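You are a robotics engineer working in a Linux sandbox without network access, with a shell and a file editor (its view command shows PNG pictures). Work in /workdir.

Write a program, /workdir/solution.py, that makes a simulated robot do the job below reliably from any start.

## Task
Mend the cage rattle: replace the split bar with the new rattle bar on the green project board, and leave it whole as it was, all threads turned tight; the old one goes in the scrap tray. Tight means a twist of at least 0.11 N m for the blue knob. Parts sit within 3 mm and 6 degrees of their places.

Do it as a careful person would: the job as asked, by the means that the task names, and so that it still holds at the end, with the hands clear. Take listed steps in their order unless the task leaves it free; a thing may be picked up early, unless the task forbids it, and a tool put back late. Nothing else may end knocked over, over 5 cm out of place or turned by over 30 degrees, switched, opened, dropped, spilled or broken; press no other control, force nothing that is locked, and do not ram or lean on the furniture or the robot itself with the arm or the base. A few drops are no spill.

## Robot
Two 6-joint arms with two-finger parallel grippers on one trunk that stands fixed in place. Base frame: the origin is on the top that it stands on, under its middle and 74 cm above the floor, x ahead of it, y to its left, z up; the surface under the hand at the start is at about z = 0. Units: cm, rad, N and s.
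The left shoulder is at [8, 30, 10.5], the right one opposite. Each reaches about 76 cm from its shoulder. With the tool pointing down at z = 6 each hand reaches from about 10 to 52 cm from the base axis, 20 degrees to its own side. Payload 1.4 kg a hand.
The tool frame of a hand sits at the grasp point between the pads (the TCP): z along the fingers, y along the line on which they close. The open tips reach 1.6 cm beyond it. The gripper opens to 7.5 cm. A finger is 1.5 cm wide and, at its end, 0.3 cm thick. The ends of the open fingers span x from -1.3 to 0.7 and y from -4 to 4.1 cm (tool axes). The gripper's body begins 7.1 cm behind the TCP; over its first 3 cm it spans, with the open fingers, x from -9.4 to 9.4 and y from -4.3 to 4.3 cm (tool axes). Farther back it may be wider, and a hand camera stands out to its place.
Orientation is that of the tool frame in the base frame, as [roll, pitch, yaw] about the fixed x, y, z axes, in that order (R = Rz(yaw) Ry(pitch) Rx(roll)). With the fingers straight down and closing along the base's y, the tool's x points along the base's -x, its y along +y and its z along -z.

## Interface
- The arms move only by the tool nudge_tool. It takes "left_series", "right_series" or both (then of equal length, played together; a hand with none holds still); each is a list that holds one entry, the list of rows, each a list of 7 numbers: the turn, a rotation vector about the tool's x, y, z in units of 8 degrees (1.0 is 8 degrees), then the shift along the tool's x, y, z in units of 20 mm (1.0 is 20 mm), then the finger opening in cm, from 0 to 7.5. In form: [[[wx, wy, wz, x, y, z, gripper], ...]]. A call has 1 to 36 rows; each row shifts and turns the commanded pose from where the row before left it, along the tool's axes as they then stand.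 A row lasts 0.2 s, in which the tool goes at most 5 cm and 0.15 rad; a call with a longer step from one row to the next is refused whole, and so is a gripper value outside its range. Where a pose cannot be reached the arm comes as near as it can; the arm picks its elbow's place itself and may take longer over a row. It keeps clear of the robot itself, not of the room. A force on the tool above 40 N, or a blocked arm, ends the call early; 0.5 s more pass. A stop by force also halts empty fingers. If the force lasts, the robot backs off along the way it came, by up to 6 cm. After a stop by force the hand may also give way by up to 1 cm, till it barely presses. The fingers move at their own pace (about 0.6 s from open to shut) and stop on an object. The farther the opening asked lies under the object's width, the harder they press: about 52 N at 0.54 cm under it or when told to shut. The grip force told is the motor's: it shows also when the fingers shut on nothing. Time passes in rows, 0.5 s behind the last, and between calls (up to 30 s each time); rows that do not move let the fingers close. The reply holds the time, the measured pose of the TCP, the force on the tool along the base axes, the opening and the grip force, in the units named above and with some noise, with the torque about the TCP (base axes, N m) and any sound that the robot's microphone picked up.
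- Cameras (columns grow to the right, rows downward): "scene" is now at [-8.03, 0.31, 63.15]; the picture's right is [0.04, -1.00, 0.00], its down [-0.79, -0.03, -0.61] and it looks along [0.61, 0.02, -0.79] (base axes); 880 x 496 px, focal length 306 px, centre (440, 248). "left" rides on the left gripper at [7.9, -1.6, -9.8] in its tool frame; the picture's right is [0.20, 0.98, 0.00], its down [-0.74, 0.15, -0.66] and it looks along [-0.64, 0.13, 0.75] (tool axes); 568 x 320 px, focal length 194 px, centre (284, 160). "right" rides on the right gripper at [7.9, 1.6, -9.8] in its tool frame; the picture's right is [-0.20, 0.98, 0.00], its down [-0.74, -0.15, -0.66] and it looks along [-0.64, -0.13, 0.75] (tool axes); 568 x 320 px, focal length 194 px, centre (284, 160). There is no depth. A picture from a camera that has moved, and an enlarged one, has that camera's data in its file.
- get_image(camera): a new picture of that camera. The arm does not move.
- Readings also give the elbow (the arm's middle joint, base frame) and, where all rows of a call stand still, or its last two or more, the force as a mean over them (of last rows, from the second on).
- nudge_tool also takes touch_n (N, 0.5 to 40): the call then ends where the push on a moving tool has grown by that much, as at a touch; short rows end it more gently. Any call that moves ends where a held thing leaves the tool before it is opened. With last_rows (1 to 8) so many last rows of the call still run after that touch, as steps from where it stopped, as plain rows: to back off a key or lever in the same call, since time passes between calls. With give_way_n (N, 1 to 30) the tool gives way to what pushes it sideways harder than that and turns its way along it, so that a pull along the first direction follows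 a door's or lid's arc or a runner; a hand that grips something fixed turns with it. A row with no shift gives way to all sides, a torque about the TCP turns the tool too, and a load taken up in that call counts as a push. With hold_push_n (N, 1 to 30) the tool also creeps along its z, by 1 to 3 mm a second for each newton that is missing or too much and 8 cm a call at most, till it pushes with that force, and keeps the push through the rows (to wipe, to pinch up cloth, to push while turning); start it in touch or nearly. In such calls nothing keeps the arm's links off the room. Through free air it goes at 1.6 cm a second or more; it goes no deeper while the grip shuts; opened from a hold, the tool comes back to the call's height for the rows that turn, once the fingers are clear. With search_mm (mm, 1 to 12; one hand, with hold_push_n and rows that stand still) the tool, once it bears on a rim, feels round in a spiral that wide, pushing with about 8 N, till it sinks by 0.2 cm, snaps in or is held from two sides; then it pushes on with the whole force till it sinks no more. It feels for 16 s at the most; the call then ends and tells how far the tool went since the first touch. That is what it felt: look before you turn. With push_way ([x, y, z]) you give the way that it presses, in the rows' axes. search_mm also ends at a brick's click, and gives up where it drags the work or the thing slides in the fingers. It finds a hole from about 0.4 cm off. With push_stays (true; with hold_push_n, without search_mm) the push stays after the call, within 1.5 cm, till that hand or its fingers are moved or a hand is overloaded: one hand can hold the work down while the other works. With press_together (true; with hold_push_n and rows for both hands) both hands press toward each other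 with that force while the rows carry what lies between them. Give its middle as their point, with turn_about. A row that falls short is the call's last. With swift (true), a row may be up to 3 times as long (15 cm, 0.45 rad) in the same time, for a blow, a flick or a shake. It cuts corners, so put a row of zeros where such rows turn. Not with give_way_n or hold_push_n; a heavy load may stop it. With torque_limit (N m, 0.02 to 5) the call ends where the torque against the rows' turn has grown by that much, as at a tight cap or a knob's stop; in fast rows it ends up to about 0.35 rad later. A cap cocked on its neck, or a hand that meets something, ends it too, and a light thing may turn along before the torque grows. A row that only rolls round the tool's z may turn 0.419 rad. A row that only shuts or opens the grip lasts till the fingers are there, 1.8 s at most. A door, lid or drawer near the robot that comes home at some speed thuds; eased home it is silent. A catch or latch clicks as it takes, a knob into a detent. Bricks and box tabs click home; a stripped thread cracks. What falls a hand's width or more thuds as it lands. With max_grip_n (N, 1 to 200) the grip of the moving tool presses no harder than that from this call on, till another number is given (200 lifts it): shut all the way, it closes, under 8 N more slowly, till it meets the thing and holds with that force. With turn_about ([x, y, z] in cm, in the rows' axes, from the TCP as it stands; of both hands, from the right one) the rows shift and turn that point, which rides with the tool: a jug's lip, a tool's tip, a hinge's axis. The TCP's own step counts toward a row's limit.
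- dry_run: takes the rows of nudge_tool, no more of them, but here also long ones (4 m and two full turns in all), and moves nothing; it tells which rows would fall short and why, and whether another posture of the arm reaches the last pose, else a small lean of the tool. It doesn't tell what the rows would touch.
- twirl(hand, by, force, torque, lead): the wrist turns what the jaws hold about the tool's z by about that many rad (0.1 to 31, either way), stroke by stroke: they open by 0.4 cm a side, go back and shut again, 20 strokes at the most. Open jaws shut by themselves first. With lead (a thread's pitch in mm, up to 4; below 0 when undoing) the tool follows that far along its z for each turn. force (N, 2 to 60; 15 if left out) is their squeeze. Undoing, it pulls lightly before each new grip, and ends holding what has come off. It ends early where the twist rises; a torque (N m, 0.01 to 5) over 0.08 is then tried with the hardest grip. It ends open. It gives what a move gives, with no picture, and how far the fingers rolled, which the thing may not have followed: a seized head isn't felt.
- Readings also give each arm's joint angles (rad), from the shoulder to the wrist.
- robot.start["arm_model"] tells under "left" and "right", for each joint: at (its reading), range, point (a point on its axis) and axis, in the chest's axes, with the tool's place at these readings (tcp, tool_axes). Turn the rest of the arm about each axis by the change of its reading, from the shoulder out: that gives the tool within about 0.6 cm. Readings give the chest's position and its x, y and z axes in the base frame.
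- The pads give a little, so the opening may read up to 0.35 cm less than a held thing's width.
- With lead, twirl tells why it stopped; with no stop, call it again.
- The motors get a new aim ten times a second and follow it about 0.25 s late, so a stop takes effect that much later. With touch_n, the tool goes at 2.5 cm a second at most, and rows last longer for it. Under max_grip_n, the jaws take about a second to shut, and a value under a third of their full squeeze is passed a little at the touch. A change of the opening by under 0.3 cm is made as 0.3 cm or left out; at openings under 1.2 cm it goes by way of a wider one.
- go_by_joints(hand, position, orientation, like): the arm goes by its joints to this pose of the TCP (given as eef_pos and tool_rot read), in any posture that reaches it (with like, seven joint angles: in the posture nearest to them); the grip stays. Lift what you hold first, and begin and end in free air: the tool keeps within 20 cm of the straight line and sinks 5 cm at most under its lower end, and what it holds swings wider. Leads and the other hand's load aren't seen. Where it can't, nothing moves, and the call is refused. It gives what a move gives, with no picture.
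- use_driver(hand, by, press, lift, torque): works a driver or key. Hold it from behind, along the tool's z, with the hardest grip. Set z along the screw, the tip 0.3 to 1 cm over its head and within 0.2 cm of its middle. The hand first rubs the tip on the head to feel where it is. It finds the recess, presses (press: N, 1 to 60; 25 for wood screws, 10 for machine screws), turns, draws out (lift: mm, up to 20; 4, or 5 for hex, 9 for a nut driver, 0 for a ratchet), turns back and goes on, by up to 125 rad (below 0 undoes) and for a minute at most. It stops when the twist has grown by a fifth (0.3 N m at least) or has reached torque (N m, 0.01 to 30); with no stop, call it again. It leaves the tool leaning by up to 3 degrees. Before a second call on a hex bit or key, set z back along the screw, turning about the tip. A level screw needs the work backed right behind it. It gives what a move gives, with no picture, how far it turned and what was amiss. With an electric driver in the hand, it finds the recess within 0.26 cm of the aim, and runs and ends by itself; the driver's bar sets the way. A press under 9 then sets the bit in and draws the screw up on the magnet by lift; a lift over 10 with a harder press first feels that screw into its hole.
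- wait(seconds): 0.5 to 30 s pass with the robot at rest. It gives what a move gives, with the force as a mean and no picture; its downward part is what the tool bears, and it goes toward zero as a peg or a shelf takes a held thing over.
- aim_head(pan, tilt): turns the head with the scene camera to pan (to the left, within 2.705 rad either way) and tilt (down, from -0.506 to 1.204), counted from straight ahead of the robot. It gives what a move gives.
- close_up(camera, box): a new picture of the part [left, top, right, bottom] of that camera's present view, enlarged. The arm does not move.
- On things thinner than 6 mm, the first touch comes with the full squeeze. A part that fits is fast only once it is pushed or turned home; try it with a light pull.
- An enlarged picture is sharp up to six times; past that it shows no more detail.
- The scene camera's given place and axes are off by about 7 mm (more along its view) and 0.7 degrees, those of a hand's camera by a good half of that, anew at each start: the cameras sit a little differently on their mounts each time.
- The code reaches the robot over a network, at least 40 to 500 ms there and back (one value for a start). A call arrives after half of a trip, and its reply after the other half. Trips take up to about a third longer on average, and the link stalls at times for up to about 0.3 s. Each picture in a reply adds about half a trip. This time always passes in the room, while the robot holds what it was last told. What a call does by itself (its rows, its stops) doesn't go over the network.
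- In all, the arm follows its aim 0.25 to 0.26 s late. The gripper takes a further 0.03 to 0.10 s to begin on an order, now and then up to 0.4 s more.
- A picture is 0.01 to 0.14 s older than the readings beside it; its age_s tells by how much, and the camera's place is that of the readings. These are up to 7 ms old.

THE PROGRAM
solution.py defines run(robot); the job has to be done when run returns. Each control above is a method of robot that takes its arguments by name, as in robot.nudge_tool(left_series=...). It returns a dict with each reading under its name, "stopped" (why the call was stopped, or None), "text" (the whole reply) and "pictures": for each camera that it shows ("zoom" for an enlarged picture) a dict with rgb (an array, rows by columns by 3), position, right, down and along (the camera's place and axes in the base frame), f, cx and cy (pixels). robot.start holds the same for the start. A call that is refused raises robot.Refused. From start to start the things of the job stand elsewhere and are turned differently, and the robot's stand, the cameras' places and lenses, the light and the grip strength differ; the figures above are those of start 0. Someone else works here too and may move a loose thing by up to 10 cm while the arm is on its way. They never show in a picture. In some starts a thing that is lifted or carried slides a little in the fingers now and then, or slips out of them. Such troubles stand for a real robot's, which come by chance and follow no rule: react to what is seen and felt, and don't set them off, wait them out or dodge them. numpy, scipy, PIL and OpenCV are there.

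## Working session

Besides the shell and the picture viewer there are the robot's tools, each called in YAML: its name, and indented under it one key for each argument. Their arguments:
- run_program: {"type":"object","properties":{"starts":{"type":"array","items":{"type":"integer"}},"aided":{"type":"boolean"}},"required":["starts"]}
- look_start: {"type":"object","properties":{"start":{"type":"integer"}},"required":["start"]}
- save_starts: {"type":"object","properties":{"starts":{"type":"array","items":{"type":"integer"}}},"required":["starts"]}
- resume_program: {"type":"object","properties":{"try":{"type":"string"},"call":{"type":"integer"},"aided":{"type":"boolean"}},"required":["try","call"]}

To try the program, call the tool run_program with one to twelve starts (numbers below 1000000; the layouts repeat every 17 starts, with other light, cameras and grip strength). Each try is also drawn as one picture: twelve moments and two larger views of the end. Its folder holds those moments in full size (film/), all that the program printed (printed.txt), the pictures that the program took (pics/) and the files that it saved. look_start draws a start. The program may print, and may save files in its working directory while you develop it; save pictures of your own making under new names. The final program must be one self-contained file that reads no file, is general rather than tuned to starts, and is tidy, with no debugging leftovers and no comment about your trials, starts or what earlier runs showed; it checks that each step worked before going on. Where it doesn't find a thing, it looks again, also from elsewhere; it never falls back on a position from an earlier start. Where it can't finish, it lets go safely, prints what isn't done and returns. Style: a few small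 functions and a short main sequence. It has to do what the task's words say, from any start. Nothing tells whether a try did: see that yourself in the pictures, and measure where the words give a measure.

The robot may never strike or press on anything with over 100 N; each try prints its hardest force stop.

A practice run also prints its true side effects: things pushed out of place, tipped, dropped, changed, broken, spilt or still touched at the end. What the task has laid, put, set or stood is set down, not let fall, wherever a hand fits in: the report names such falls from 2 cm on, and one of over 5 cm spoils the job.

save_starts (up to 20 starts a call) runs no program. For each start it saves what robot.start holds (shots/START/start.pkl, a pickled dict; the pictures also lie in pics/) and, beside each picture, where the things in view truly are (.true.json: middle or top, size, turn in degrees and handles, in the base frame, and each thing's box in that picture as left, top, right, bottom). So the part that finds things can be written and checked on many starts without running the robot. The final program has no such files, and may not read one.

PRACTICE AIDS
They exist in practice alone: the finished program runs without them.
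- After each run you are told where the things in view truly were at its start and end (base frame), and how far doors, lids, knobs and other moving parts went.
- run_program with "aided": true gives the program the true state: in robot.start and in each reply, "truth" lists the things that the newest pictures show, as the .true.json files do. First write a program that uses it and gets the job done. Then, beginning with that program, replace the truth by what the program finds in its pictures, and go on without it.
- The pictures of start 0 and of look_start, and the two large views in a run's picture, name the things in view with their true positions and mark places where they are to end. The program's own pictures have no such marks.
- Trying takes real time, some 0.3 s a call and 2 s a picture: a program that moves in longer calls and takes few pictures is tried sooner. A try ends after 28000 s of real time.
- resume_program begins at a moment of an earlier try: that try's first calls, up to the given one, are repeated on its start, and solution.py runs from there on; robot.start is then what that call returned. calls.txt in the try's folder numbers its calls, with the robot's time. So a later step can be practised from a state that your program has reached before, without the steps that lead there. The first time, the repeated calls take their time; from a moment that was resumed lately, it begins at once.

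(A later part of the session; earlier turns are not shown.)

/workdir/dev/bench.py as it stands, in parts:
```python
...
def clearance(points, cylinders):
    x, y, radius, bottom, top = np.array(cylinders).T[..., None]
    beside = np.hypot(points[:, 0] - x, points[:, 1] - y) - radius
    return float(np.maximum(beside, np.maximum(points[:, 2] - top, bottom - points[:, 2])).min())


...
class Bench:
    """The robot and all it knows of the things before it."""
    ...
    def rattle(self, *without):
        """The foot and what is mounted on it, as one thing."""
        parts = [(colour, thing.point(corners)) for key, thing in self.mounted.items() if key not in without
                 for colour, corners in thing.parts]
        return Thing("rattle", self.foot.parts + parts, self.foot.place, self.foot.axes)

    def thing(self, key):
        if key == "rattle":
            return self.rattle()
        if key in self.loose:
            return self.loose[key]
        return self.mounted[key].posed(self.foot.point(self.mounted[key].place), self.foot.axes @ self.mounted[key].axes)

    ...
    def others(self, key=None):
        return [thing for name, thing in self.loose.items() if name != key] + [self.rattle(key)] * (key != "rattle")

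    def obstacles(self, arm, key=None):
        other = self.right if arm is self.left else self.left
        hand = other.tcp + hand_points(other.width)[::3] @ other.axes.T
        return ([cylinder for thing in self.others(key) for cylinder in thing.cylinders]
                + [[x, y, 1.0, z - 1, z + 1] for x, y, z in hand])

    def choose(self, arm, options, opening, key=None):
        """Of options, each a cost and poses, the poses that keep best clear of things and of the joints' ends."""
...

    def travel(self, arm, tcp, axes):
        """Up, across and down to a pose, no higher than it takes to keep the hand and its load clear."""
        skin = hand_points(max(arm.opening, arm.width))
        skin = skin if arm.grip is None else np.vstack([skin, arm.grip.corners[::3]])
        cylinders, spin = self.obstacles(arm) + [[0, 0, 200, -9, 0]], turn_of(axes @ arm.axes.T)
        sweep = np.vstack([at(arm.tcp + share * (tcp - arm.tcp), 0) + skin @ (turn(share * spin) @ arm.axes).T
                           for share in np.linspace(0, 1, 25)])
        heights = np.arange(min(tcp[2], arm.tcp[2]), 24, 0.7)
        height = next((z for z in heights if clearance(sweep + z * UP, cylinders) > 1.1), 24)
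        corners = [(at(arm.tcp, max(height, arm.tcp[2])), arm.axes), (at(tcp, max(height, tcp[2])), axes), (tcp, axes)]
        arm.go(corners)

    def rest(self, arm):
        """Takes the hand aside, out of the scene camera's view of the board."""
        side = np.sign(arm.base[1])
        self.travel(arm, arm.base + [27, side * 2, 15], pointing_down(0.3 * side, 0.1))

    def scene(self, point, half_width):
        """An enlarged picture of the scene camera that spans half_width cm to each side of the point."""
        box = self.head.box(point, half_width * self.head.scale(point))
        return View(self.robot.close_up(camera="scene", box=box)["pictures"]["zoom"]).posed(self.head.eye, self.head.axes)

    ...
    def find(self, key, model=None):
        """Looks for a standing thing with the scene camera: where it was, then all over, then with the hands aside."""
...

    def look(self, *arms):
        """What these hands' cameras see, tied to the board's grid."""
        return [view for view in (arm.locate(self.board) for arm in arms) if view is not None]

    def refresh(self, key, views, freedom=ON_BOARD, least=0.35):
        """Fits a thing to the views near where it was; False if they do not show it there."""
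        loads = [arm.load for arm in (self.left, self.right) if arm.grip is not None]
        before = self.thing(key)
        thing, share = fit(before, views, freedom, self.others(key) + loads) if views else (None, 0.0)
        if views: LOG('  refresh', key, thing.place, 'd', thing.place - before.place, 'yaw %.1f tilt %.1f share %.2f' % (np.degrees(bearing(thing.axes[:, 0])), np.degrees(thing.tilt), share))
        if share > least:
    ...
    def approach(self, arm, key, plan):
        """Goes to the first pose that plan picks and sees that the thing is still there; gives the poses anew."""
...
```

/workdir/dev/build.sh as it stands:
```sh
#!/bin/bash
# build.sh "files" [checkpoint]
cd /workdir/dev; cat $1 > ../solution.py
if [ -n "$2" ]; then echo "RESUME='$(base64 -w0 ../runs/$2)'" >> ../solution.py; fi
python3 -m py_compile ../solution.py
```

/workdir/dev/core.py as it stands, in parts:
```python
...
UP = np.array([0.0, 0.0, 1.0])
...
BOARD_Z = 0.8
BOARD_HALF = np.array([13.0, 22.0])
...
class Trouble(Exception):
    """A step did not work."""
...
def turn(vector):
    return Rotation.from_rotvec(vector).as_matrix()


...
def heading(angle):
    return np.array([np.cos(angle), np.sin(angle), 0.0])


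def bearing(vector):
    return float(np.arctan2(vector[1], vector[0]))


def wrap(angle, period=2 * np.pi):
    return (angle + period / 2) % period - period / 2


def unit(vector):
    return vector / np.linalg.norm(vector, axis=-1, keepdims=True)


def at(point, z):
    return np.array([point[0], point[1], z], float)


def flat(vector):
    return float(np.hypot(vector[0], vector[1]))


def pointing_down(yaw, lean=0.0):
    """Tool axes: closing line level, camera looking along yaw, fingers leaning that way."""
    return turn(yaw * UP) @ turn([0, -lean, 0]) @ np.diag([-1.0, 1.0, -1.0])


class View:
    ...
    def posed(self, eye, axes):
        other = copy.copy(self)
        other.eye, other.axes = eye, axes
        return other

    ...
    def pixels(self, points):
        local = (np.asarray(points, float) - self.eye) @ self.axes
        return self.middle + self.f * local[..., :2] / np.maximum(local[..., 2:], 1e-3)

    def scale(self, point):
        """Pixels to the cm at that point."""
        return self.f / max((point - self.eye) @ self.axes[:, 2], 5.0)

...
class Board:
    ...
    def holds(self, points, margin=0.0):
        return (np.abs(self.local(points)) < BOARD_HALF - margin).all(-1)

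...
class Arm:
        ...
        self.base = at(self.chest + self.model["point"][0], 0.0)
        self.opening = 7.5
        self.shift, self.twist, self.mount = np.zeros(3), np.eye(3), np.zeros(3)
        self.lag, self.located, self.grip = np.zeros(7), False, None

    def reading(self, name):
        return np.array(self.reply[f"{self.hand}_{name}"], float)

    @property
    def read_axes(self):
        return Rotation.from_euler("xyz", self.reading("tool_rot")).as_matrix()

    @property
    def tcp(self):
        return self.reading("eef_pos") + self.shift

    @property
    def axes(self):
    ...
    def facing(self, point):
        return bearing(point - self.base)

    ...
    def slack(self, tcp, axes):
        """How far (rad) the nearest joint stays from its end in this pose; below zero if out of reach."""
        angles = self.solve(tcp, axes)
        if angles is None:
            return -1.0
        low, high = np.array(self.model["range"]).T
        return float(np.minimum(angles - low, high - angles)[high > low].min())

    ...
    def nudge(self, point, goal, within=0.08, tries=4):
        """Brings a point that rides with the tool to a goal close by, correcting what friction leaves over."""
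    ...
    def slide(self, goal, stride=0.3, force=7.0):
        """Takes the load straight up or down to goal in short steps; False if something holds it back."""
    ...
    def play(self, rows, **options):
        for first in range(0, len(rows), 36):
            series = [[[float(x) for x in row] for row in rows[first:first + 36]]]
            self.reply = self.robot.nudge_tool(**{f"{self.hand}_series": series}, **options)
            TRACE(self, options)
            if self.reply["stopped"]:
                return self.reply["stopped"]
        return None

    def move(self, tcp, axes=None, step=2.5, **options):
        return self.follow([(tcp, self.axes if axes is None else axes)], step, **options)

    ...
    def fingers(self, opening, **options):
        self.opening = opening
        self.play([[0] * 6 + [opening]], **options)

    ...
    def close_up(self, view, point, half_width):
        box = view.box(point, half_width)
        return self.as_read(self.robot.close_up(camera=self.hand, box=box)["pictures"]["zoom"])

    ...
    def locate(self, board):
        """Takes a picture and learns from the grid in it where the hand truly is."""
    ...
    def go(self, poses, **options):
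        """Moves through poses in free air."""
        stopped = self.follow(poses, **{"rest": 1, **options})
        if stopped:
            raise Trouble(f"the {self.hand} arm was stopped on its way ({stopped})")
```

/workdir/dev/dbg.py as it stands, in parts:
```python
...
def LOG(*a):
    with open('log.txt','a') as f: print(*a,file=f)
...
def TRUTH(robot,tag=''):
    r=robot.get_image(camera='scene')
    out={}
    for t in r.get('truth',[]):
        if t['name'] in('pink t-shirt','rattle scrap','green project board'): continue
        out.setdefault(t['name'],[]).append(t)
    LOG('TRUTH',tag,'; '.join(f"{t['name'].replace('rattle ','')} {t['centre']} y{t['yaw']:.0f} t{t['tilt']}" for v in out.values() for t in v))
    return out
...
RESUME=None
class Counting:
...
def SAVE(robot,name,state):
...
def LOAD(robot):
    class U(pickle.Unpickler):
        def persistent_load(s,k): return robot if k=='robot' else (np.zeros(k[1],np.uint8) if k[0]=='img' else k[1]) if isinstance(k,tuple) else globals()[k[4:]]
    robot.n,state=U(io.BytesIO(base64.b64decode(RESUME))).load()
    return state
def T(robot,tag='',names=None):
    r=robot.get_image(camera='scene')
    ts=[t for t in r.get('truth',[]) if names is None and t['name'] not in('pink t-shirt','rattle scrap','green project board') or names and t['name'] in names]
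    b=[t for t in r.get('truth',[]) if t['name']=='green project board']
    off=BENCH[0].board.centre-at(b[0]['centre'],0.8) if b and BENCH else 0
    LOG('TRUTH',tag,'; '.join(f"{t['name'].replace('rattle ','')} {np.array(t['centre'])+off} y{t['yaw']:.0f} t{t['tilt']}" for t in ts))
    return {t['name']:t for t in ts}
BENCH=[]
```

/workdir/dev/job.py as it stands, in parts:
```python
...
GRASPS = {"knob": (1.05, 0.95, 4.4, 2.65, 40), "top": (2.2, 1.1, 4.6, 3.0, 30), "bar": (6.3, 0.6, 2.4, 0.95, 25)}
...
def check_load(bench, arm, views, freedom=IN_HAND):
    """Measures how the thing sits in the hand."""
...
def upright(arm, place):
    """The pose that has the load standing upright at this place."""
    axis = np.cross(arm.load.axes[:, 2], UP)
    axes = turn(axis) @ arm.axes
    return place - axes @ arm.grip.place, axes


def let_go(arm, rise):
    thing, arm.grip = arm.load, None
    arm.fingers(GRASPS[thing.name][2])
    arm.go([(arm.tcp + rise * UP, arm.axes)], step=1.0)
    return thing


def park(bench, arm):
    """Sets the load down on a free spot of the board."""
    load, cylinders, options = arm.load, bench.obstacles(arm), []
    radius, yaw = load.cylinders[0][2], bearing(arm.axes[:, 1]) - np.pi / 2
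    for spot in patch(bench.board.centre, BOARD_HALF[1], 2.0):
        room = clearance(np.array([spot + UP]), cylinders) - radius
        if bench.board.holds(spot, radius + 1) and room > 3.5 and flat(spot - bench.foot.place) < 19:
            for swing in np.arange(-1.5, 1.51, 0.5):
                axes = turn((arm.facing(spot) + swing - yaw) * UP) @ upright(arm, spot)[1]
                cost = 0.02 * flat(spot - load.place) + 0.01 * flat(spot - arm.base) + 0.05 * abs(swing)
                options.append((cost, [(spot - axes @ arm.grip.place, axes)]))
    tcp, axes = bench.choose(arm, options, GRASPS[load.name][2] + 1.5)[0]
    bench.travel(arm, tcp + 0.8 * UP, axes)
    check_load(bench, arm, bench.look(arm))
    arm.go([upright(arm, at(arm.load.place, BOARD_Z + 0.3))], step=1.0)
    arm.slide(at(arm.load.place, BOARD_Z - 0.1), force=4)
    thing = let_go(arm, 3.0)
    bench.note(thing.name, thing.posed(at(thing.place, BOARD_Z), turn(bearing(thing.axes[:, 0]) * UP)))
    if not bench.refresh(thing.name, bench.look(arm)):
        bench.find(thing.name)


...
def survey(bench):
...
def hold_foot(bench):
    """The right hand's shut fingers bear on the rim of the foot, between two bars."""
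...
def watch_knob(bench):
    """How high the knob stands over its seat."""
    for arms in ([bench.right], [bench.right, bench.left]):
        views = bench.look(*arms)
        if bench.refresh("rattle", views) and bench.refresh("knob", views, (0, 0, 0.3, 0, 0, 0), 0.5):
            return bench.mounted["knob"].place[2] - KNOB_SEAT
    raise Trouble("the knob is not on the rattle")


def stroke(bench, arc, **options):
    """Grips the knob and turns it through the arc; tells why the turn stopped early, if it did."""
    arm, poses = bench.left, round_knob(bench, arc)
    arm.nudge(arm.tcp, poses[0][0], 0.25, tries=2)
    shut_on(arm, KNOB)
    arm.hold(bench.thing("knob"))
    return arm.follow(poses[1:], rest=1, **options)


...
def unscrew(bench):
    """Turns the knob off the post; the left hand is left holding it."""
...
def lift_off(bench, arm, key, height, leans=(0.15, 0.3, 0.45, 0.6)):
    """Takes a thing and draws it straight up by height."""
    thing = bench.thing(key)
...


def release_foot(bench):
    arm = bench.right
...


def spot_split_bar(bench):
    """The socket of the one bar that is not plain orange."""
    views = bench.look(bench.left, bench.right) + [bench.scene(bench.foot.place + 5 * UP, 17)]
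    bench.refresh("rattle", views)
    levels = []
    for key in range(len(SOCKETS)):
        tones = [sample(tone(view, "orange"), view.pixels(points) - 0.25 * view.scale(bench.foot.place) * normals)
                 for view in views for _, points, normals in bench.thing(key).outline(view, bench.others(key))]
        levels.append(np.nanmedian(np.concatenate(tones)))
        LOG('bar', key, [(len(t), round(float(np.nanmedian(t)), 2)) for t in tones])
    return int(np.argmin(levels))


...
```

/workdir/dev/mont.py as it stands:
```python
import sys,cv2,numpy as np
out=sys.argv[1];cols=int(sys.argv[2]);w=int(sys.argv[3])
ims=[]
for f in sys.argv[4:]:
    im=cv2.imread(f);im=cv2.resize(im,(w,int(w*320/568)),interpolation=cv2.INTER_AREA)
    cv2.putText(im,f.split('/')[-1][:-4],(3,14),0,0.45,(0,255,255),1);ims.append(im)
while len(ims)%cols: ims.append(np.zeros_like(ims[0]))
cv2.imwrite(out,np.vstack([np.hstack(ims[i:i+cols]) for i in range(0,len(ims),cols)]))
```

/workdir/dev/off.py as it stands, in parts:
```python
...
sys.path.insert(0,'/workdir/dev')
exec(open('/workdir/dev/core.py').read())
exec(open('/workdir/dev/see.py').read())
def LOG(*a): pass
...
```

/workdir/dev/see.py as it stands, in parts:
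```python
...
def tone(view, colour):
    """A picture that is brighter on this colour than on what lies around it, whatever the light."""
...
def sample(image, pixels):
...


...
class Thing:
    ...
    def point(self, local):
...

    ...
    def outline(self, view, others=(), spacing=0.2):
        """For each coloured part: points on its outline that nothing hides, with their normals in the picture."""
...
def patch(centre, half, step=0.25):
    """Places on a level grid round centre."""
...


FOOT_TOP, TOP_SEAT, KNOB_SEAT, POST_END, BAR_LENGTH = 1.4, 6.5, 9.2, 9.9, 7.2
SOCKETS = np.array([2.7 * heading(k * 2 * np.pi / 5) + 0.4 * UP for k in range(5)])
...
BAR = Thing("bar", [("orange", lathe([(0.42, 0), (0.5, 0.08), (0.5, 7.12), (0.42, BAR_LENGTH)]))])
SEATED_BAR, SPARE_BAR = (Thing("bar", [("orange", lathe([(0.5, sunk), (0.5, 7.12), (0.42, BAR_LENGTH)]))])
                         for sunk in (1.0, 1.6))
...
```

```bash
cd /workdir; d=$(ls -d runs/* | tail -1); grep -E "^(find|choose|RISE|GAP|TRUTH|CHECK|SPLIT|bar|  load)" $d/log.txt | sed 's/  */ /g' | cut -c1-420
```

```text
choose left knob (0.78, 0.2, -0.84) [(array([36.87, 2.81, 12.5 ]), -102, np.float64(0.3)), (array([36.73, 2.8 , 12.5 ]), -72, np.float64(0.3)), (array([36.61, 2.72, 12.5 ]), -42, np.float64(0.3)), (array([36.54, 2.59, 12.5 ]), -12, np.float64(0.3)), (array([36.55, 2.44, 12.5 ]), 18, np.float64(0.3))]
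RISE 0 0.525
GAP 0.48 [36.76 2.42 10.58] [36.76 2.45 7.4 ] [0.05 0.12] [36.69 2.33 10.63]
RISE 1 0.556
GAP 0.52 [36.76 2.44 10.63] [36.74 2.45 7.41] [-0.04 0.05] [37.33 2.43 10.72]
RISE 2 0.589
GAP 1.31 [35.99 2.31 11.39] [36.74 2.53 7.38] [-0.02 0.28] [36.57 2.33 11.32]
CHECKPOINT free 175
TRUTH knob up red ring [36.73 2.44 2.9 ] y100 t0; yellow ring [36.73 2.44 4.4 ] y100 t0; bar [37.23 5.14 4.7 ] y99 t0; bar [34.43 3.74 4.7 ] y99 t0; bar [34.93 0.54 4.7 ] y100 t0; bar [38.03 0.14 4.7 ] y100 t0; bar [37.03 15.24 4.3 ] y90 t0; top [36.83 2.54 8.6 ] y99 t0; blue knob [36.03 2.24 12.8 ] y116 t1; foot [36.83 2.44 5.6 ] y99 t0; scrap tray [ 37.03 -12.26 1.8 ] y90 t0
choose left None (2.62, 0.86, np.float64(0.54)) [(array([27.24, 12.04, 2.81]), -40, np.float64(0.3))]
 load knob [26.61 12.55 1.96] d [ 0.02 -0.05 -0.08] axis [ 1.77 -0.82] share 0.97
TRUTH knob parked red ring [36.73 2.44 2.9 ] y100 t0; yellow ring [36.73 2.44 4.4 ] y100 t0; bar [37.23 5.14 4.7 ] y99 t0; bar [34.43 3.74 4.7 ] y99 t0; bar [34.93 0.54 4.7 ] y100 t0; bar [38.03 0.14 4.7 ] y100 t0; bar [37.03 15.24 4.3 ] y90 t0; top [36.83 2.54 8.6 ] y99 t0; blue knob [26.73 12.44 1.8 ] y58 t0; split bar [39.43 2.94 4.7 ] y100 t0; foot [36.83 2.44 5.6 ] y99 t0; scrap tray [ 37.03 -12.26 1.8 ] y90 t0
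choose left top (0.54, 0.33, np.float64(0.03)) [(array([36.6 , 2.82, 14.05]), -59, np.float64(0.3)), (array([36.6 , 2.82, 10.55]), -59, np.float64(0.3))]
TRUTH top up red ring [36.73 2.44 2.9 ] y100 t0; yellow ring [36.73 2.44 4.4 ] y100 t0; bar [37.23 5.14 4.7 ] y100 t0; bar [34.43 3.74 4.7 ] y101 t0; bar [34.93 0.54 4.7 ] y100 t0; bar [38.03 0.14 4.7 ] y100 t0; bar [37.03 15.24 4.3 ] y90 t0; top [36.83 2.54 12.6 ] y101 t1; blue knob [26.73 12.44 1.8 ] y58 t0; foot [36.83 2.44 5.6 ] y99 t0; scrap tray [ 37.03 -12.26 1.8 ] y90 t0
choose left None (2.33, 0.48, np.float64(0.73)) [(array([45.08, 12.46, 4.07]), -82, np.float64(0.32))]
 load top [44.31 12.15 12.5 ] d [-0.26 0.22 0.14] axis [-1.63 -0.46] share 0.84
TRUTH top parked red ring [36.63 2.44 2.9 ] y100 t0; yellow ring [36.63 2.44 4.4 ] y100 t0; bar [37.13 5.14 4.7 ] y100 t0; bar [34.33 3.74 4.7 ] y101 t0; bar [34.83 0.54 4.7 ] y100 t0; bar [37.93 0.14 4.7 ] y100 t0; bar [36.93 15.24 4.3 ] y90 t0; top [43.43 12.14 2. ] y83 t0; blue knob [26.63 12.44 1.8 ] y58 t0; split bar [39.33 2.94 4.7 ] y100 t0; foot [36.73 2.44 5.6 ] y99 t0; scrap tray [ 36.93 -12.26 1.8 ] y90 t0
CHECKPOINT open 210
bar 0 [(77, 1.77), (54, 2.99), (53, 3.14)]
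bar 1 [(62, 2.49), (29, 3.13), (58, 3.13)]
bar 2 [(63, 0.5), (77, 3.07), (57, 3.14)]
bar 3 [(77, 0.5), (23, 2.26), (34, 1.89)]
bar 4 [(36, 2.54), (43, 3.19), (77, 3.16)]
SPLIT 3
```

```bash
cd /workdir; d=runs/028_start2; grep -A16 "^choose left None (2.33" $d/log.txt | grep -v register | sed 's/  */ /g' | cut -c1-330; ls $d/pics | grep png | tail -8; python3 dev/mont.py /tmp/a.png 3 520 $(ls $d/pics/*.png | tail -3)
```

```text
choose left None (2.33, 0.48, np.float64(0.73)) [(array([45.08, 12.46, 4.07]), -82, np.float64(0.32))]
l t 347.5 p [44.69 12.26 15.3 ] yaw -80 z [ 0.06 -0.29] F [-6.3 2.3 -3.7] M [ 0.03 -0.08 0.04] w 3.02 31.4 ['left hand out of reach, approached as far as the arm can: row 8 (row 8: joint 4 at its end (1 is at the shoulder); short by 0.6 cm and 0.017 rad)']
 lag [ -11.84 -51.98 -0. 513.86 -454.32 -23.7 -59.73] miss [-0.39 -0.2 10.42]
 load top [44.31 12.15 12.5 ] d [-0.26 0.22 0.14] axis [-1.63 -0.46] share 0.84
l t 351.4 p [43.68 12.5 4.18] yaw -80 z [-0.02 -0.29] F [ 1.6 -0.9 7.8] M [ 0.07 -0.18 0.07] w 3.02 31.5 
 lag [ -4.55 15.19 0. -13.47 -42.47 -10.86 3.17] miss [-1.05 0.33 0.06]
 slide [ 0. 0. -0.47]
l t 352.4 p [43.65 12.42 4.05] yaw -80 z [-0.02 -0.29] F [0.6 0.1 9.4] M [ 0.14 -0.22 0. ] w 3.04 32.0 
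 slide [ 0.04 0.09 -0.35]
l t 353.5 p [43.62 12.43 3.89] yaw -80 z [-0.02 -0.3 ] F [ 0.5 -1.2 12.5] M [ 0.2 -0.18 0.01] w 3.05 33.0 
l t 354.6 p [43.26 12.37 3.89] yaw -80 z [-0.03 -0.3 ] F [-7.2 0.6 9.2] M [ 0.1 -0.25 0.03] w 4.51 0.0 
l t 356.3 p [43.62 12.23 6.34] yaw -80 z [-0.02 -0.3 ] F [-1.4 0.2 -2.9] M [-0.01 -0.02 0.04] w 4.55 0.1 
 lag [ -4.28 -8.8 0. -14.93 39.84 -7.81 6.32] miss [ 0.36 -0.14 -0.55]
 refresh top [43.4 12.27 0.8 ] d [ 0.28 -0.16 0. ] yaw 131.9 tilt 0.0 share 1.00
TRUTH top parked red ring [36.63 2.44 2.9 ] y100 t0; yellow ring [36.63 2.44 4.4 ] y100 t0; bar [37.13 5.14 4.7 ] y100 t0; bar [34.33 3.74 4.7 ] y101 t0; bar [34.83 0.54 4.7 ] y100 t0; bar [37.93 0.14 4.7 ] y100 t0; bar [36.93 15.24 4.3 ] y90 t0; top [43.43 12.14 2. ] y83 t0; blue knob [26.63 12.44 1.8 ] y58 t0; split bar [39.33
225_left.png
236_scene.png
238_left.png
244_left.png
245_scene.png
246_left.png
247_right.png
248_zoom.png
```

View /tmp/a.png

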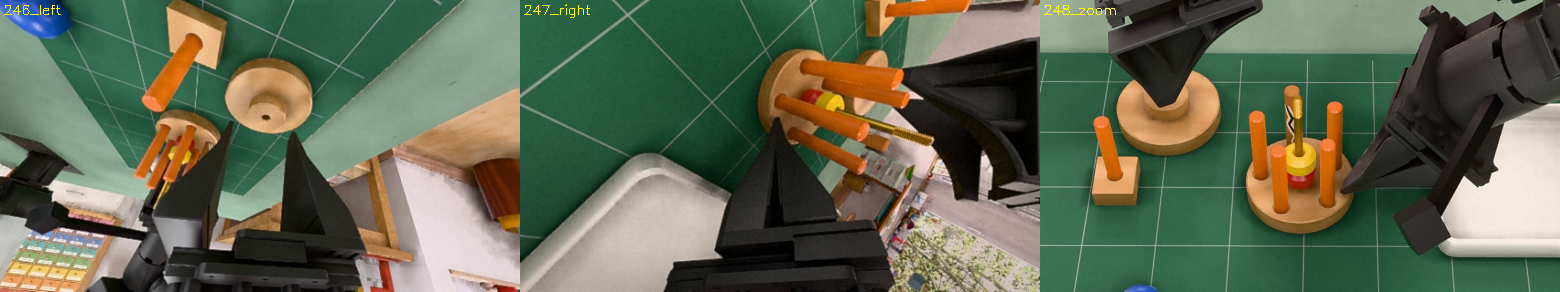

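```bash
cd /workdir; python3 - <<'E'
s=open('dev/core.py').read()
s=s.replace('''                return self.reply["stopped"]
        return None
''','''                return self.reply["stopped"]
            if "out of reach" in self.reply["text"]:
                return "out of reach"
        return None
''')
s=s.replace('''    @property
    def angles(self):''','''    def eased(self, tcp, axes):
        """The pose, leaning outward as far as it takes to spare the wrist."""
        hinge = np.cross(heading(self.facing(tcp)), UP)
        leaning = (turn(lean * hinge) @ axes for lean in np.arange(0, 0.9, 0.08))
        return tcp, next((other for other in leaning if self.slack(tcp, other) > 0.06), axes)

    @property
    def angles(self):''')
open('dev/core.py','w').write(s)

s=open('dev/bench.py').read()
s=s.replace("def travel(self, arm, tcp, axes):","def travel(self, arm, tcp, axes, margin=1.1):").replace("cylinders) > 1.1), 24)","cylinders) > margin), 24)")
s=s.replace('''        corners = [(at(arm.tcp, max(height, arm.tcp[2])), arm.axes), (at(tcp, max(height, tcp[2])), axes), (tcp, axes)]
        arm.go(corners)''','''        ends = (arm.tcp, arm.axes), (tcp, axes)
        LOG('travel', arm.hand, arm.tcp, tcp, round(height, 1))
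        arm.go([arm.eased(at(point, max(height, point[2])), facing) for point, facing in ends] + [(tcp, axes)])''')
s=s.replace('''    def look(self, *arms):
        """What these hands' cameras see, tied to the board's grid."""
        return [view for view in (arm.locate(self.board) for arm in arms) if view is not None]
''','''    def look(self, *arms):
        """What these hands' cameras see, tied to the board's grid; enlarged where the rattle is far from a watching hand."""
        views = []
        for arm in arms:
            view, middle = arm.locate(self.board), self.foot.place + 5 * UP
            if view is not None and arm is not arms[0] and view.scale(middle) < 11:
                view = arm.close_up(view, middle, 13 * view.scale(middle))
            views += [view] * (view is not None)
        return views
''')
open('dev/bench.py','w').write(s)

s=open('dev/job.py').read()
old=s[s.index("def park("):s.index("    tcp, axes = bench.choose(arm, options, GRASPS[load.name][2] + 1.5)[0]")]
s=s.replace(old,'''def park(bench, arm, distance):
    """Sets the load down on a free spot of the board, about that far from the rattle."""
    load, cylinders, options = arm.load, bench.obstacles(arm), []
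    radius, yaw = load.cylinders[0][2], bearing(arm.axes[:, 1]) - np.pi / 2
    for spot in patch(bench.board.centre, BOARD_HALF[1], 2.0):
        if bench.board.holds(spot, radius + 0.7) and clearance(np.array([spot + UP]), cylinders) > radius + 3:
            for swing in np.arange(-1.5, 1.51, 0.5):
                axes = turn((arm.facing(spot) + swing - yaw) * UP) @ upright(arm, spot)[1]
                cost = 0.05 * abs(flat(spot - bench.foot.place) - distance) + 0.02 * flat(spot - arm.base) + 0.05 * abs(swing)
                options.append((cost, [(spot - axes @ arm.grip.place, axes)]))
''')
s=s.replace("bench.travel(arm, tcp + 0.8 * UP, axes)\n    check_load","bench.travel(arm, tcp + 1.0 * UP, axes)\n    check_load")
s=s.replace("arm.go([upright(arm, at(arm.load.place, BOARD_Z + 0.3))], step=1.0)\n    arm.slide(at(arm.load.place, BOARD_Z - 0.1), force=4)","arm.go([upright(arm, at(arm.load.place, BOARD_Z + 0.5))], step=1.0)\n    arm.slide(at(arm.load.place, BOARD_Z - 0.1), stride=0.2, force=4)")
old=s[s.index("    for arms in ([bench.right], [bench"):s.index("def stroke(")]
s=s.replace(old,'''    for _ in range(2):
        views = bench.look(bench.left, bench.right)
        if bench.refresh("rattle", views) and bench.refresh("knob", views, (0, 0, 0.3, 0, 0, 0), 0.5):
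            return bench.mounted["knob"].place[2] - KNOB_SEAT
    raise Trouble("the knob is not on the rattle")


''')
s=s[:s.index("def spot_split_bar")]
s+='''def watch(bench, arm, point, yaws):
    """Puts the hand where its camera looks at the point along one of these headings."""
    arm.opening = 7.5
    options = [(abs(slant) + 0.1 * abs(wrap(yaw - arm.facing(point))) + 0.02 * back,
                [(at(point, 13) - back * heading(yaw + slant), pointing_down(yaw + slant, 0.7))])
               for yaw in yaws for slant in np.arange(-0.9, 0.91, 0.15) for back in (15, 19)]
    bench.travel(arm, *bench.choose(arm, options, arm.opening)[0])


def spot_split_bar(bench):
    """The socket of the one bar that is not plain orange all along."""
    tones = [[] for _ in SOCKETS]
    for swing in (0.0, 0.6, -0.6):
        watch(bench, bench.right, bench.foot.place, [bench.right.facing(bench.foot.place) + 0.9 + swing])
        views = bench.look(bench.right)
        views = [bench.right.close_up(view, bench.foot.place + 4 * UP, 13 * view.scale(bench.foot.place)) for view in views]
        views.append(bench.scene(bench.foot.place + 4 * UP, 17))
        if not bench.refresh("rattle", views):
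            bench.find("rattle")
            continue
        for view in views:
            inset = 0.25 * view.scale(bench.foot.place)
            seen = [sample(tone(view, "orange"), view.pixels(points) - inset * normals)
                    for key in range(len(SOCKETS)) for _, points, normals in bench.thing(key).outline(view, bench.others(key))]
            for values, new in zip(tones, seen):
                values += list(new / np.nanmedian(np.concatenate(seen)))
        dull = np.array([np.sum(np.array(values) < 0.75) / max(len(values), 40) for values in tones])
        LOG('DULL', dull, [len(t) for t in tones])
        if dull.max() > 2 * np.sort(dull)[-2] + 0.1:
            return int(np.argmax(dull))
    raise Trouble("the split bar cannot be told from the others")


def outward(bench, key):
    return unit(at(bench.foot.axes @ SOCKETS[key], 0))


def lay_in_tray(bench, arm):
    """Rests the bar's lower end in the tray and lets it swing down between the loosened fingers."""
    height, depth, opening = GRASPS["bar"][:3]

    def plan():
        tray, options = bench.thing("tray").place, []
        for swing, lean in itertools.product(np.arange(-1.2, 1.3, 0.3), (0.1, 0.25, 0.4, 0.55)):
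            yaw = arm.facing(tray) + swing
            axes, end = pointing_down(yaw, lean), at(tray - 4 * heading(yaw), TRAY_FLOOR + 0.25)
            slope = np.arccos((axes @ arm.grip.axes)[2, 2])
            arc = [(end + (height - 0.1) * (np.sin(angle) * heading(yaw) + np.cos(angle) * UP) - depth * axes[:, 2], axes)
                   for angle in np.linspace(slope, 1.39, 6)[1:]]
            first = end - axes @ arm.grip.place
            options.append((lean + 0.1 * abs(swing), [(first + 3 * UP, axes), (first, axes)] + arc))
        return bench.choose(arm, options, opening, "tray")

    _, first, *arc = bench.approach(arm, "tray", plan)
    arm.go([(first[0] + 0.6 * UP, first[1])], step=1.0)
    arm.slide(arm.load.place + first[0] - arm.tcp, force=3)
    T(bench.robot, 'touch', ('split bar', 'scrap tray'))
    arm.fingers(0, max_grip_n=5)
    arm.go(arc, step=0.6)
    T(bench.robot, 'laid', ('split bar', 'scrap tray'))
    let_go(arm, 7.0)


def scrap(bench, key):
    arm = bench.right
    lift_off(bench, arm, key, 1.7, leans=(0.6, 0.75, 0.45, 0.3, 0.15))
    T(bench.robot, 'pulled')
    bench.travel(arm, arm.tcp + 3.5 * outward(bench, key), arm.axes, margin=0.5)
    lay_in_tray(bench, arm)


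def placing_options(bench, arm, seat, yaws, hover):
    """Poses that have the load upright on a seat of the rattle, at these turns against the foot."""
    options = []
    for yaw in yaws:
        axes = bench.foot.axes @ turn(yaw * UP) @ arm.grip.axes.T
        tcp = bench.foot.point(seat) - axes @ arm.grip.place
        swing = wrap(bearing(axes[:, 1]) - np.pi / 2 - arm.facing(tcp))
        options += [(0.1 * abs(swing), [(tcp + hover * UP, axes), (tcp, axes)])] * int(abs(swing) < 1.9)
    return options


def aim_load(bench, arm, seat, above):
    """Brings the load upright over a seat of the rattle, by what both hands' cameras show."""
    views = bench.look(arm, bench.right if arm is bench.left else bench.left)
    if not bench.refresh("rattle", views):
        raise Trouble("the rattle is not where it was")
    if not check_load(bench, arm, views):
        raise Trouble(f"the {arm.grip.name} is not to be seen in the hand")
    goal = bench.foot.point(seat) + above * UP
    if arm.load.tilt > 0.02 or np.linalg.norm(goal - arm.load.place) > 1:
        arm.go([upright(arm, goal)], step=1.0)
    arm.nudge(arm.load.place, goal, 0.07, tries=5)


def goes_home(bench, arm, seat):
    """Lowers the load till it bears on something; True if it is then on its seat."""
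    arm.slide(bench.foot.point(seat) - 0.15 * UP, stride=0.25, force=6)
    check_load(bench, arm, bench.look(arm, bench.right if arm is bench.left else bench.left))
    LOG('HOME', arm.load.place - bench.foot.point(seat)); T(bench.robot, 'home')
    return np.linalg.norm(arm.load.place - bench.foot.point(seat)) < 0.4


def seat_bar(bench, arm, key):
    """Stands the bar that the hand holds in a socket of the foot."""
    arm.grip, seat = BAR.posed(arm.grip.place, arm.grip.axes), SOCKETS[key]
    options = placing_options(bench, arm, seat, np.arange(0, 6.28, 0.1), 2.0)
    tcp, axes = bench.choose(arm, options, GRASPS["bar"][2])[0]
    bench.travel(arm, tcp + 3.5 * outward(bench, key), axes)
    for _ in range(4):
        aim_load(bench, arm, seat, 2.0)
        aim_load(bench, arm, seat, 1.35)
        T(bench.robot, 'hover')
        if goes_home(bench, arm, seat):
            bench.mounted[key] = SEATED_BAR.posed(seat)
            let_go(arm, 3.5)
            return
        arm.slide(at(arm.load.place, bench.foot.point(seat)[2] + 2.0))
    raise Trouble("the bar does not go into its socket")


def fit_new_bar(bench, key):
    across = bearing(outward(bench, key)) + np.pi / 2
    watch(bench, bench.right, bench.foot.point(SOCKETS[key]), [across, across + np.pi])
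    lift_off(bench, bench.left, "new bar", 2.3, leans=(0.15, 0.3, 0.4))
    T(bench.robot, 'lifted')
    seat_bar(bench, bench.left, key)


def run(robot):
    robot = Counting(robot)
    if RESUME:
        bench = LOAD(robot); BENCH.append(bench)
    else:
        bench = Bench(robot); BENCH.append(bench)
        survey(bench)
        hold_foot(bench)
        unscrew(bench)
        park(bench, bench.left, 18)
        lift_off(bench, bench.left, "top", 4.0)
        park(bench, bench.left, 11); T(robot, 'top parked')
        SAVE(robot, 'open', bench)
    bench.rest(bench.left)
    release_foot(bench)
    key = spot_split_bar(bench)
    scrap(bench, key); T(robot, 'scrapped')
    SAVE(robot, 'scrapped', bench)
    fit_new_bar(bench, key); T(robot, 'new bar')
    SAVE(robot, 'newbar', bench)
'''
open('dev/job.py','w').write(s)
s=open('dev/see.py').read()
s=s.replace("FOOT_TOP, TOP_SEAT, KNOB_SEAT, POST_END, BAR_LENGTH = 1.4, 6.5, 9.2, 9.9, 7.2","FOOT_TOP, TOP_SEAT, KNOB_SEAT, POST_END, BAR_LENGTH, TRAY_FLOOR = 1.4, 6.5, 9.2, 9.9, 7.2, 1.2")
open('dev/see.py','w').write(s)
E
cat > dev/show.sh <<'E'
#!/bin/bash
# show.sh run-folder [pattern] [width]
grep -E "${2:-^(find|choose|GAP|TRUTH|CHECK|DULL|HOME|  load|TROUBLE|TIGHT)}" /workdir/runs/$1/log.txt | sed -E 's/  */ /g; s/np.float64//g; s/array//g; s/(red|yellow) ring [^;]*; //g' | cut -c1-${3:-330}
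E
chmod +x dev/show.sh; dev/build.sh "core.py see.py bench.py dbg.py job.py"
```

```text
(no output)
```

run_program:
  starts: [2,3,4]
  aided: true

```text
start 2: the program crashed; ended at 345 s after 191 calls; force stops 0; side effects: rattle foot is still touched; picture: runs/029_start2/film.png
truly, at the start (base frame, cm): red rattle ring middle [38.5, 2.0, 3.0], turned 90.0 degrees; rattle bar middle [39.3, 4.6, 4.8], turned 90.0 degrees; rattle bar middle [36.3, 3.6, 4.8], turned 90.0 degrees; rattle bar middle [36.3, 0.4, 4.8], turned 90.0 degrees; rattle bar middle [38.5, 15.0, 4.4], turned 90.0 degrees; rattle top middle [38.5, 2.0, 8.7], turned 90.0 degrees; blue knob middle [38.5, 2.0, 11.1], turned 90.0 degrees; rattle scrap top [38.5, -12.5, 1.2], turned 90.0 degrees; scrap tray middle [38.5, -12.5, 1.9], turned 90.0 degrees; pink t-shirt middle [23.9, 50.7, 3.2], its own corners (two of the hem, then the upper outer ends) [[34.1, 53.4, 0.2], [25.2, 54.9, 0.1], [16.6, 57.9, 0.3], [27.7, 41.4, 0.1]], the middle of its top edge [14.3, 47.3, 0.9], 23% lying open; rattle foot middle [38.5, 2.0, 5.7], turned 90.0 degrees; green project board middle [38.5, 2.0, 1.2], turned 90.0 degrees
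truly, at the end (base frame, cm): red rattle ring middle [38.3, 2.3, 2.9], turned 98.0 degrees; yellow rattle ring middle [38.3, 2.3, 4.4], turned 98.0 degrees; rattle bar middle [38.8, 5.0, 4.7], turned 98.0 degrees; rattle bar middle [36.0, 3.6, 4.7], turned 98.0 degrees; rattle bar middle [36.4, 0.5, 4.7], turned 99.0 degrees; rattle bar middle [39.5, -0.1, 4.7], turned 98.0 degrees; rattle bar middle [38.6, 15.1, 4.3], turned 90.0 degrees; rattle top middle [46.7, 10.4, 2.0], turned 44.0 degrees; blue knob middle [28.2, 17.8, 1.8], turned 3.0 degrees; split bar middle [41.0, 2.7, 4.7], turned 99.0 degrees; rattle scrap top [38.6, -12.4, 1.1], turned 90.0 degrees; rattle foot middle [38.3, 2.3, 5.6], turned 98.0 degrees; green project board middle [38.6, 2.1, 1.2], turned 90.0 degrees; scrap tray middle [38.6, -12.4, 1.8], turned 90.0 degrees
Traceback (most recent call last):
  File "solution.py", line 1238, in run
    park(bench, bench.left, 11); T(robot, 'top parked')
    ~~~~^^^^^^^^^^^^^^^^^^^^^^^
  File "solution.py", line 948, in park
    thing = let_go(arm, 3.0)
  File "solution.py", line 929, in let_go
    arm.go([(arm.tcp + rise * UP, arm.axes)], step=1.0)
    ~~~~~~^^^^^^^^^^^^^^^^^^^^^^^^^^^^^^^^^^^^^^^^^^^^^
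  File "solution.py", line 465, in go
    raise Trouble(f"the {self.hand} arm was stopped on its way ({stopped})")
<run_path>.Trouble: the left arm was stopped on its way (out of reach)

start 3: the program crashed; ended at 45 s after 37 calls; force stops 0; side effects: rattle foot is still touched; picture: runs/029_start3/film.png
truly, at the start (base frame, cm): rattle bar middle [26.3, 3.6, 4.8], turned 90.0 degrees; rattle bar middle [26.3, 0.4, 4.8], turned 90.0 degrees; rattle bar middle [28.5, 15.0, 4.4], turned 90.0 degrees; rattle top middle [28.5, 2.0, 8.7], turned 90.0 degrees; blue knob middle [28.5, 2.0, 11.1], turned 90.0 degrees; rattle scrap top [28.5, -12.5, 1.2], turned 90.0 degrees; scrap tray middle [28.5, -12.5, 1.9], turned 90.0 degrees; rattle foot middle [28.5, 2.0, 5.7], turned 90.0 degrees; green project board middle [28.5, 2.0, 1.2], turned 90.0 degrees; pink t-shirt middle [13.9, 50.7, 3.2], its own corners (two of the hem, then the upper outer ends) [[24.1, 53.4, 0.2], [15.2, 54.9, 0.1], [6.6, 57.9, 0.3], [17.7, 41.4, 0.1]], the middle of its top edge [4.3, 47.3, 0.9], 23% lying open
truly, at the end (base frame, cm): red rattle ring middle [28.5, 1.9, 2.9], turned 91.0 degrees; yellow rattle ring middle [28.5, 1.9, 4.4], turned 91.0 degrees; rattle bar middle [29.3, 4.5, 4.7], turned 90.0 degrees; rattle bar middle [26.3, 3.5, 4.7], turned 90.0 degrees; rattle bar middle [26.3, 0.3, 4.7], turned 91.0 degrees; rattle bar middle [29.3, -0.6, 4.7], turned 90.0 degrees; rattle bar middle [28.5, 15.0, 4.3], turned 90.0 degrees; rattle top middle [28.4, 1.9, 8.6], turned 91.0 degrees; blue knob middle [28.5, 1.9, 11.1], turned -149.0 degrees; split bar middle [31.2, 2.0, 4.7], turned 90.0 degrees; rattle scrap top [28.5, -12.5, 1.1], turned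 90.0 degrees; rattle foot middle [28.5, 1.9, 5.6], turned 91.0 degrees; green project board middle [28.5, 2.0, 1.2], turned 90.0 degrees; scrap tray middle [28.5, -12.5, 1.8], turned 90.0 degrees
Traceback (most recent call last):
  File "solution.py", line 1235, in run
    unscrew(bench)
    ~~~~~~~^^^^^^^
  File "solution.py", line 1081, in unscrew
    stroke_back(bench, arc)
    ~~~~~~~~~~~^^^^^^^^^^^^
  File "solution.py", line 1032, in stroke_back
    arm.go([pose for pose in round_knob(bench, arc)[::-1]
    ~~~~~~^^^^^^^^^^^^^^^^^^^^^^^^^^^^^^^^^^^^^^^^^^^^^^^
  File "solution.py", line 465, in go
    raise Trouble(f"the {self.hand} arm was stopped on its way ({stopped})")
<run_path>.Trouble: the left arm was stopped on its way (out of reach)

start 4: the program crashed; ended at 395 s after 242 calls; force stops 0; side effects: none; picture: runs/029_start4/film.png
truly, at the start (base frame, cm): rattle bar middle [31.3, -1.4, 4.8], turned 90.0 degrees; rattle bar middle [31.3, -4.6, 4.8], turned 90.0 degrees; rattle bar middle [33.5, 10.0, 4.4], turned 90.0 degrees; rattle top middle [33.5, -3.0, 8.7], turned 90.0 degrees; blue knob middle [33.5, -3.0, 11.1], turned 90.0 degrees; rattle scrap top [33.5, -17.5, 1.2], turned 90.0 degrees; scrap tray middle [33.5, -17.5, 1.9], turned 90.0 degrees; pink t-shirt middle [18.9, 45.7, 3.2], its own corners (two of the hem, then the upper outer ends) [[29.1, 48.4, 0.2], [20.2, 49.9, 0.1], [11.6, 52.9, 0.3], [22.7, 36.4, 0.1]], the middle of its top edge [9.3, 42.3, 0.9], 23% lying open; rattle foot middle [33.5, -3.0, 5.7], turned 90.0 degrees; green project board middle [33.5, -3.0, 1.2], turned 90.0 degrees
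truly, at the end (base frame, cm): red rattle ring middle [33.5, -2.9, 3.0], turned 93.0 degrees; yellow rattle ring middle [33.5, -2.9, 4.5], turned 93.0 degrees; rattle bar middle [34.2, -0.3, 4.8], turned 93.0 degrees; rattle bar middle [31.2, -1.4, 4.8], turned 94.0 degrees; rattle bar middle [31.5, -4.6, 4.8], turned 94.0 degrees; rattle bar middle [34.5, -5.3, 4.8], turned 94.0 degrees; rattle bar middle [33.6, 10.2, 4.4], turned 90.0 degrees; rattle top middle [26.1, 5.5, 2.1], turned 139.0 degrees; blue knob middle [23.3, 13.1, 1.9], turned 36.0 degrees; split bar middle [34.1, -17.1, 1.7], turned 115.0 degrees; rattle scrap top [33.5, -17.3, 1.2], turned 90.0 degrees; scrap tray middle [33.5, -17.3, 1.9], turned 90.0 degrees; rattle foot middle [33.5, -2.9, 5.7], turned 94.0 degrees; green project board middle [33.6, -2.8, 1.2], turned 90.0 degrees; pink t-shirt middle [18.9, 45.7, 3.2], its own corners (two of the hem, then the upper outer ends) [[29.1, 48.4, 0.2], [20.2, 49.9, 0.1], [11.6, 52.9, 0.3], [22.7, 36.4, 0.1]], the middle of its top edge [9.3, 42.3, 0.9], 23% lying open
Traceback (most recent call last):
  File "solution.py", line 1245, in run
    fit_new_bar(bench, key); T(robot, 'new bar')
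    ~~~~~~~~~~~^^^^^^^^^^^^
  File "solution.py", line 1222, in fit_new_bar
    lift_off(bench, bench.left, "new bar", 2.3, leans=(0.15, 0.3, 0.4))
    ~~~~~~~~^^^^^^^^^^^^^^^^^^^^^^^^^^^^^^^^^^^^^^^^^^^^^^^^^^^^^^^^^^^
  File "solution.py", line 1088, in lift_off
    take(bench, arm, key, lambda: bench.choose(arm, grasp_options(arm, bench.thing(key), 3.5, leans), GRASPS[thing.name][2], key))
    ~~~~^^^^^^^^^^^^^^^^^^^^^^^^^^^^^^^^^^^^^^^^^^^^^^^^^^^^^^^^^^^^^^^^^^^^^^^^^^^^^^^^^^^^^^^^^^^^^^^^^^^^^^^^^^^^^^^^^^^^^^^^^^
  File "solution.py", line 896, in take
    axes = bench.approach(arm, key, plan)[-1][1]
           ~~~~~~~~~~~~~~^^^^^^^^^^^^^^^^
  File "solution.py", line 814, in approach
    raise Trouble(f"the {arm.hand} hand does not see the {whole}")
<run_path>.Trouble: the left hand does not see the new bar
```

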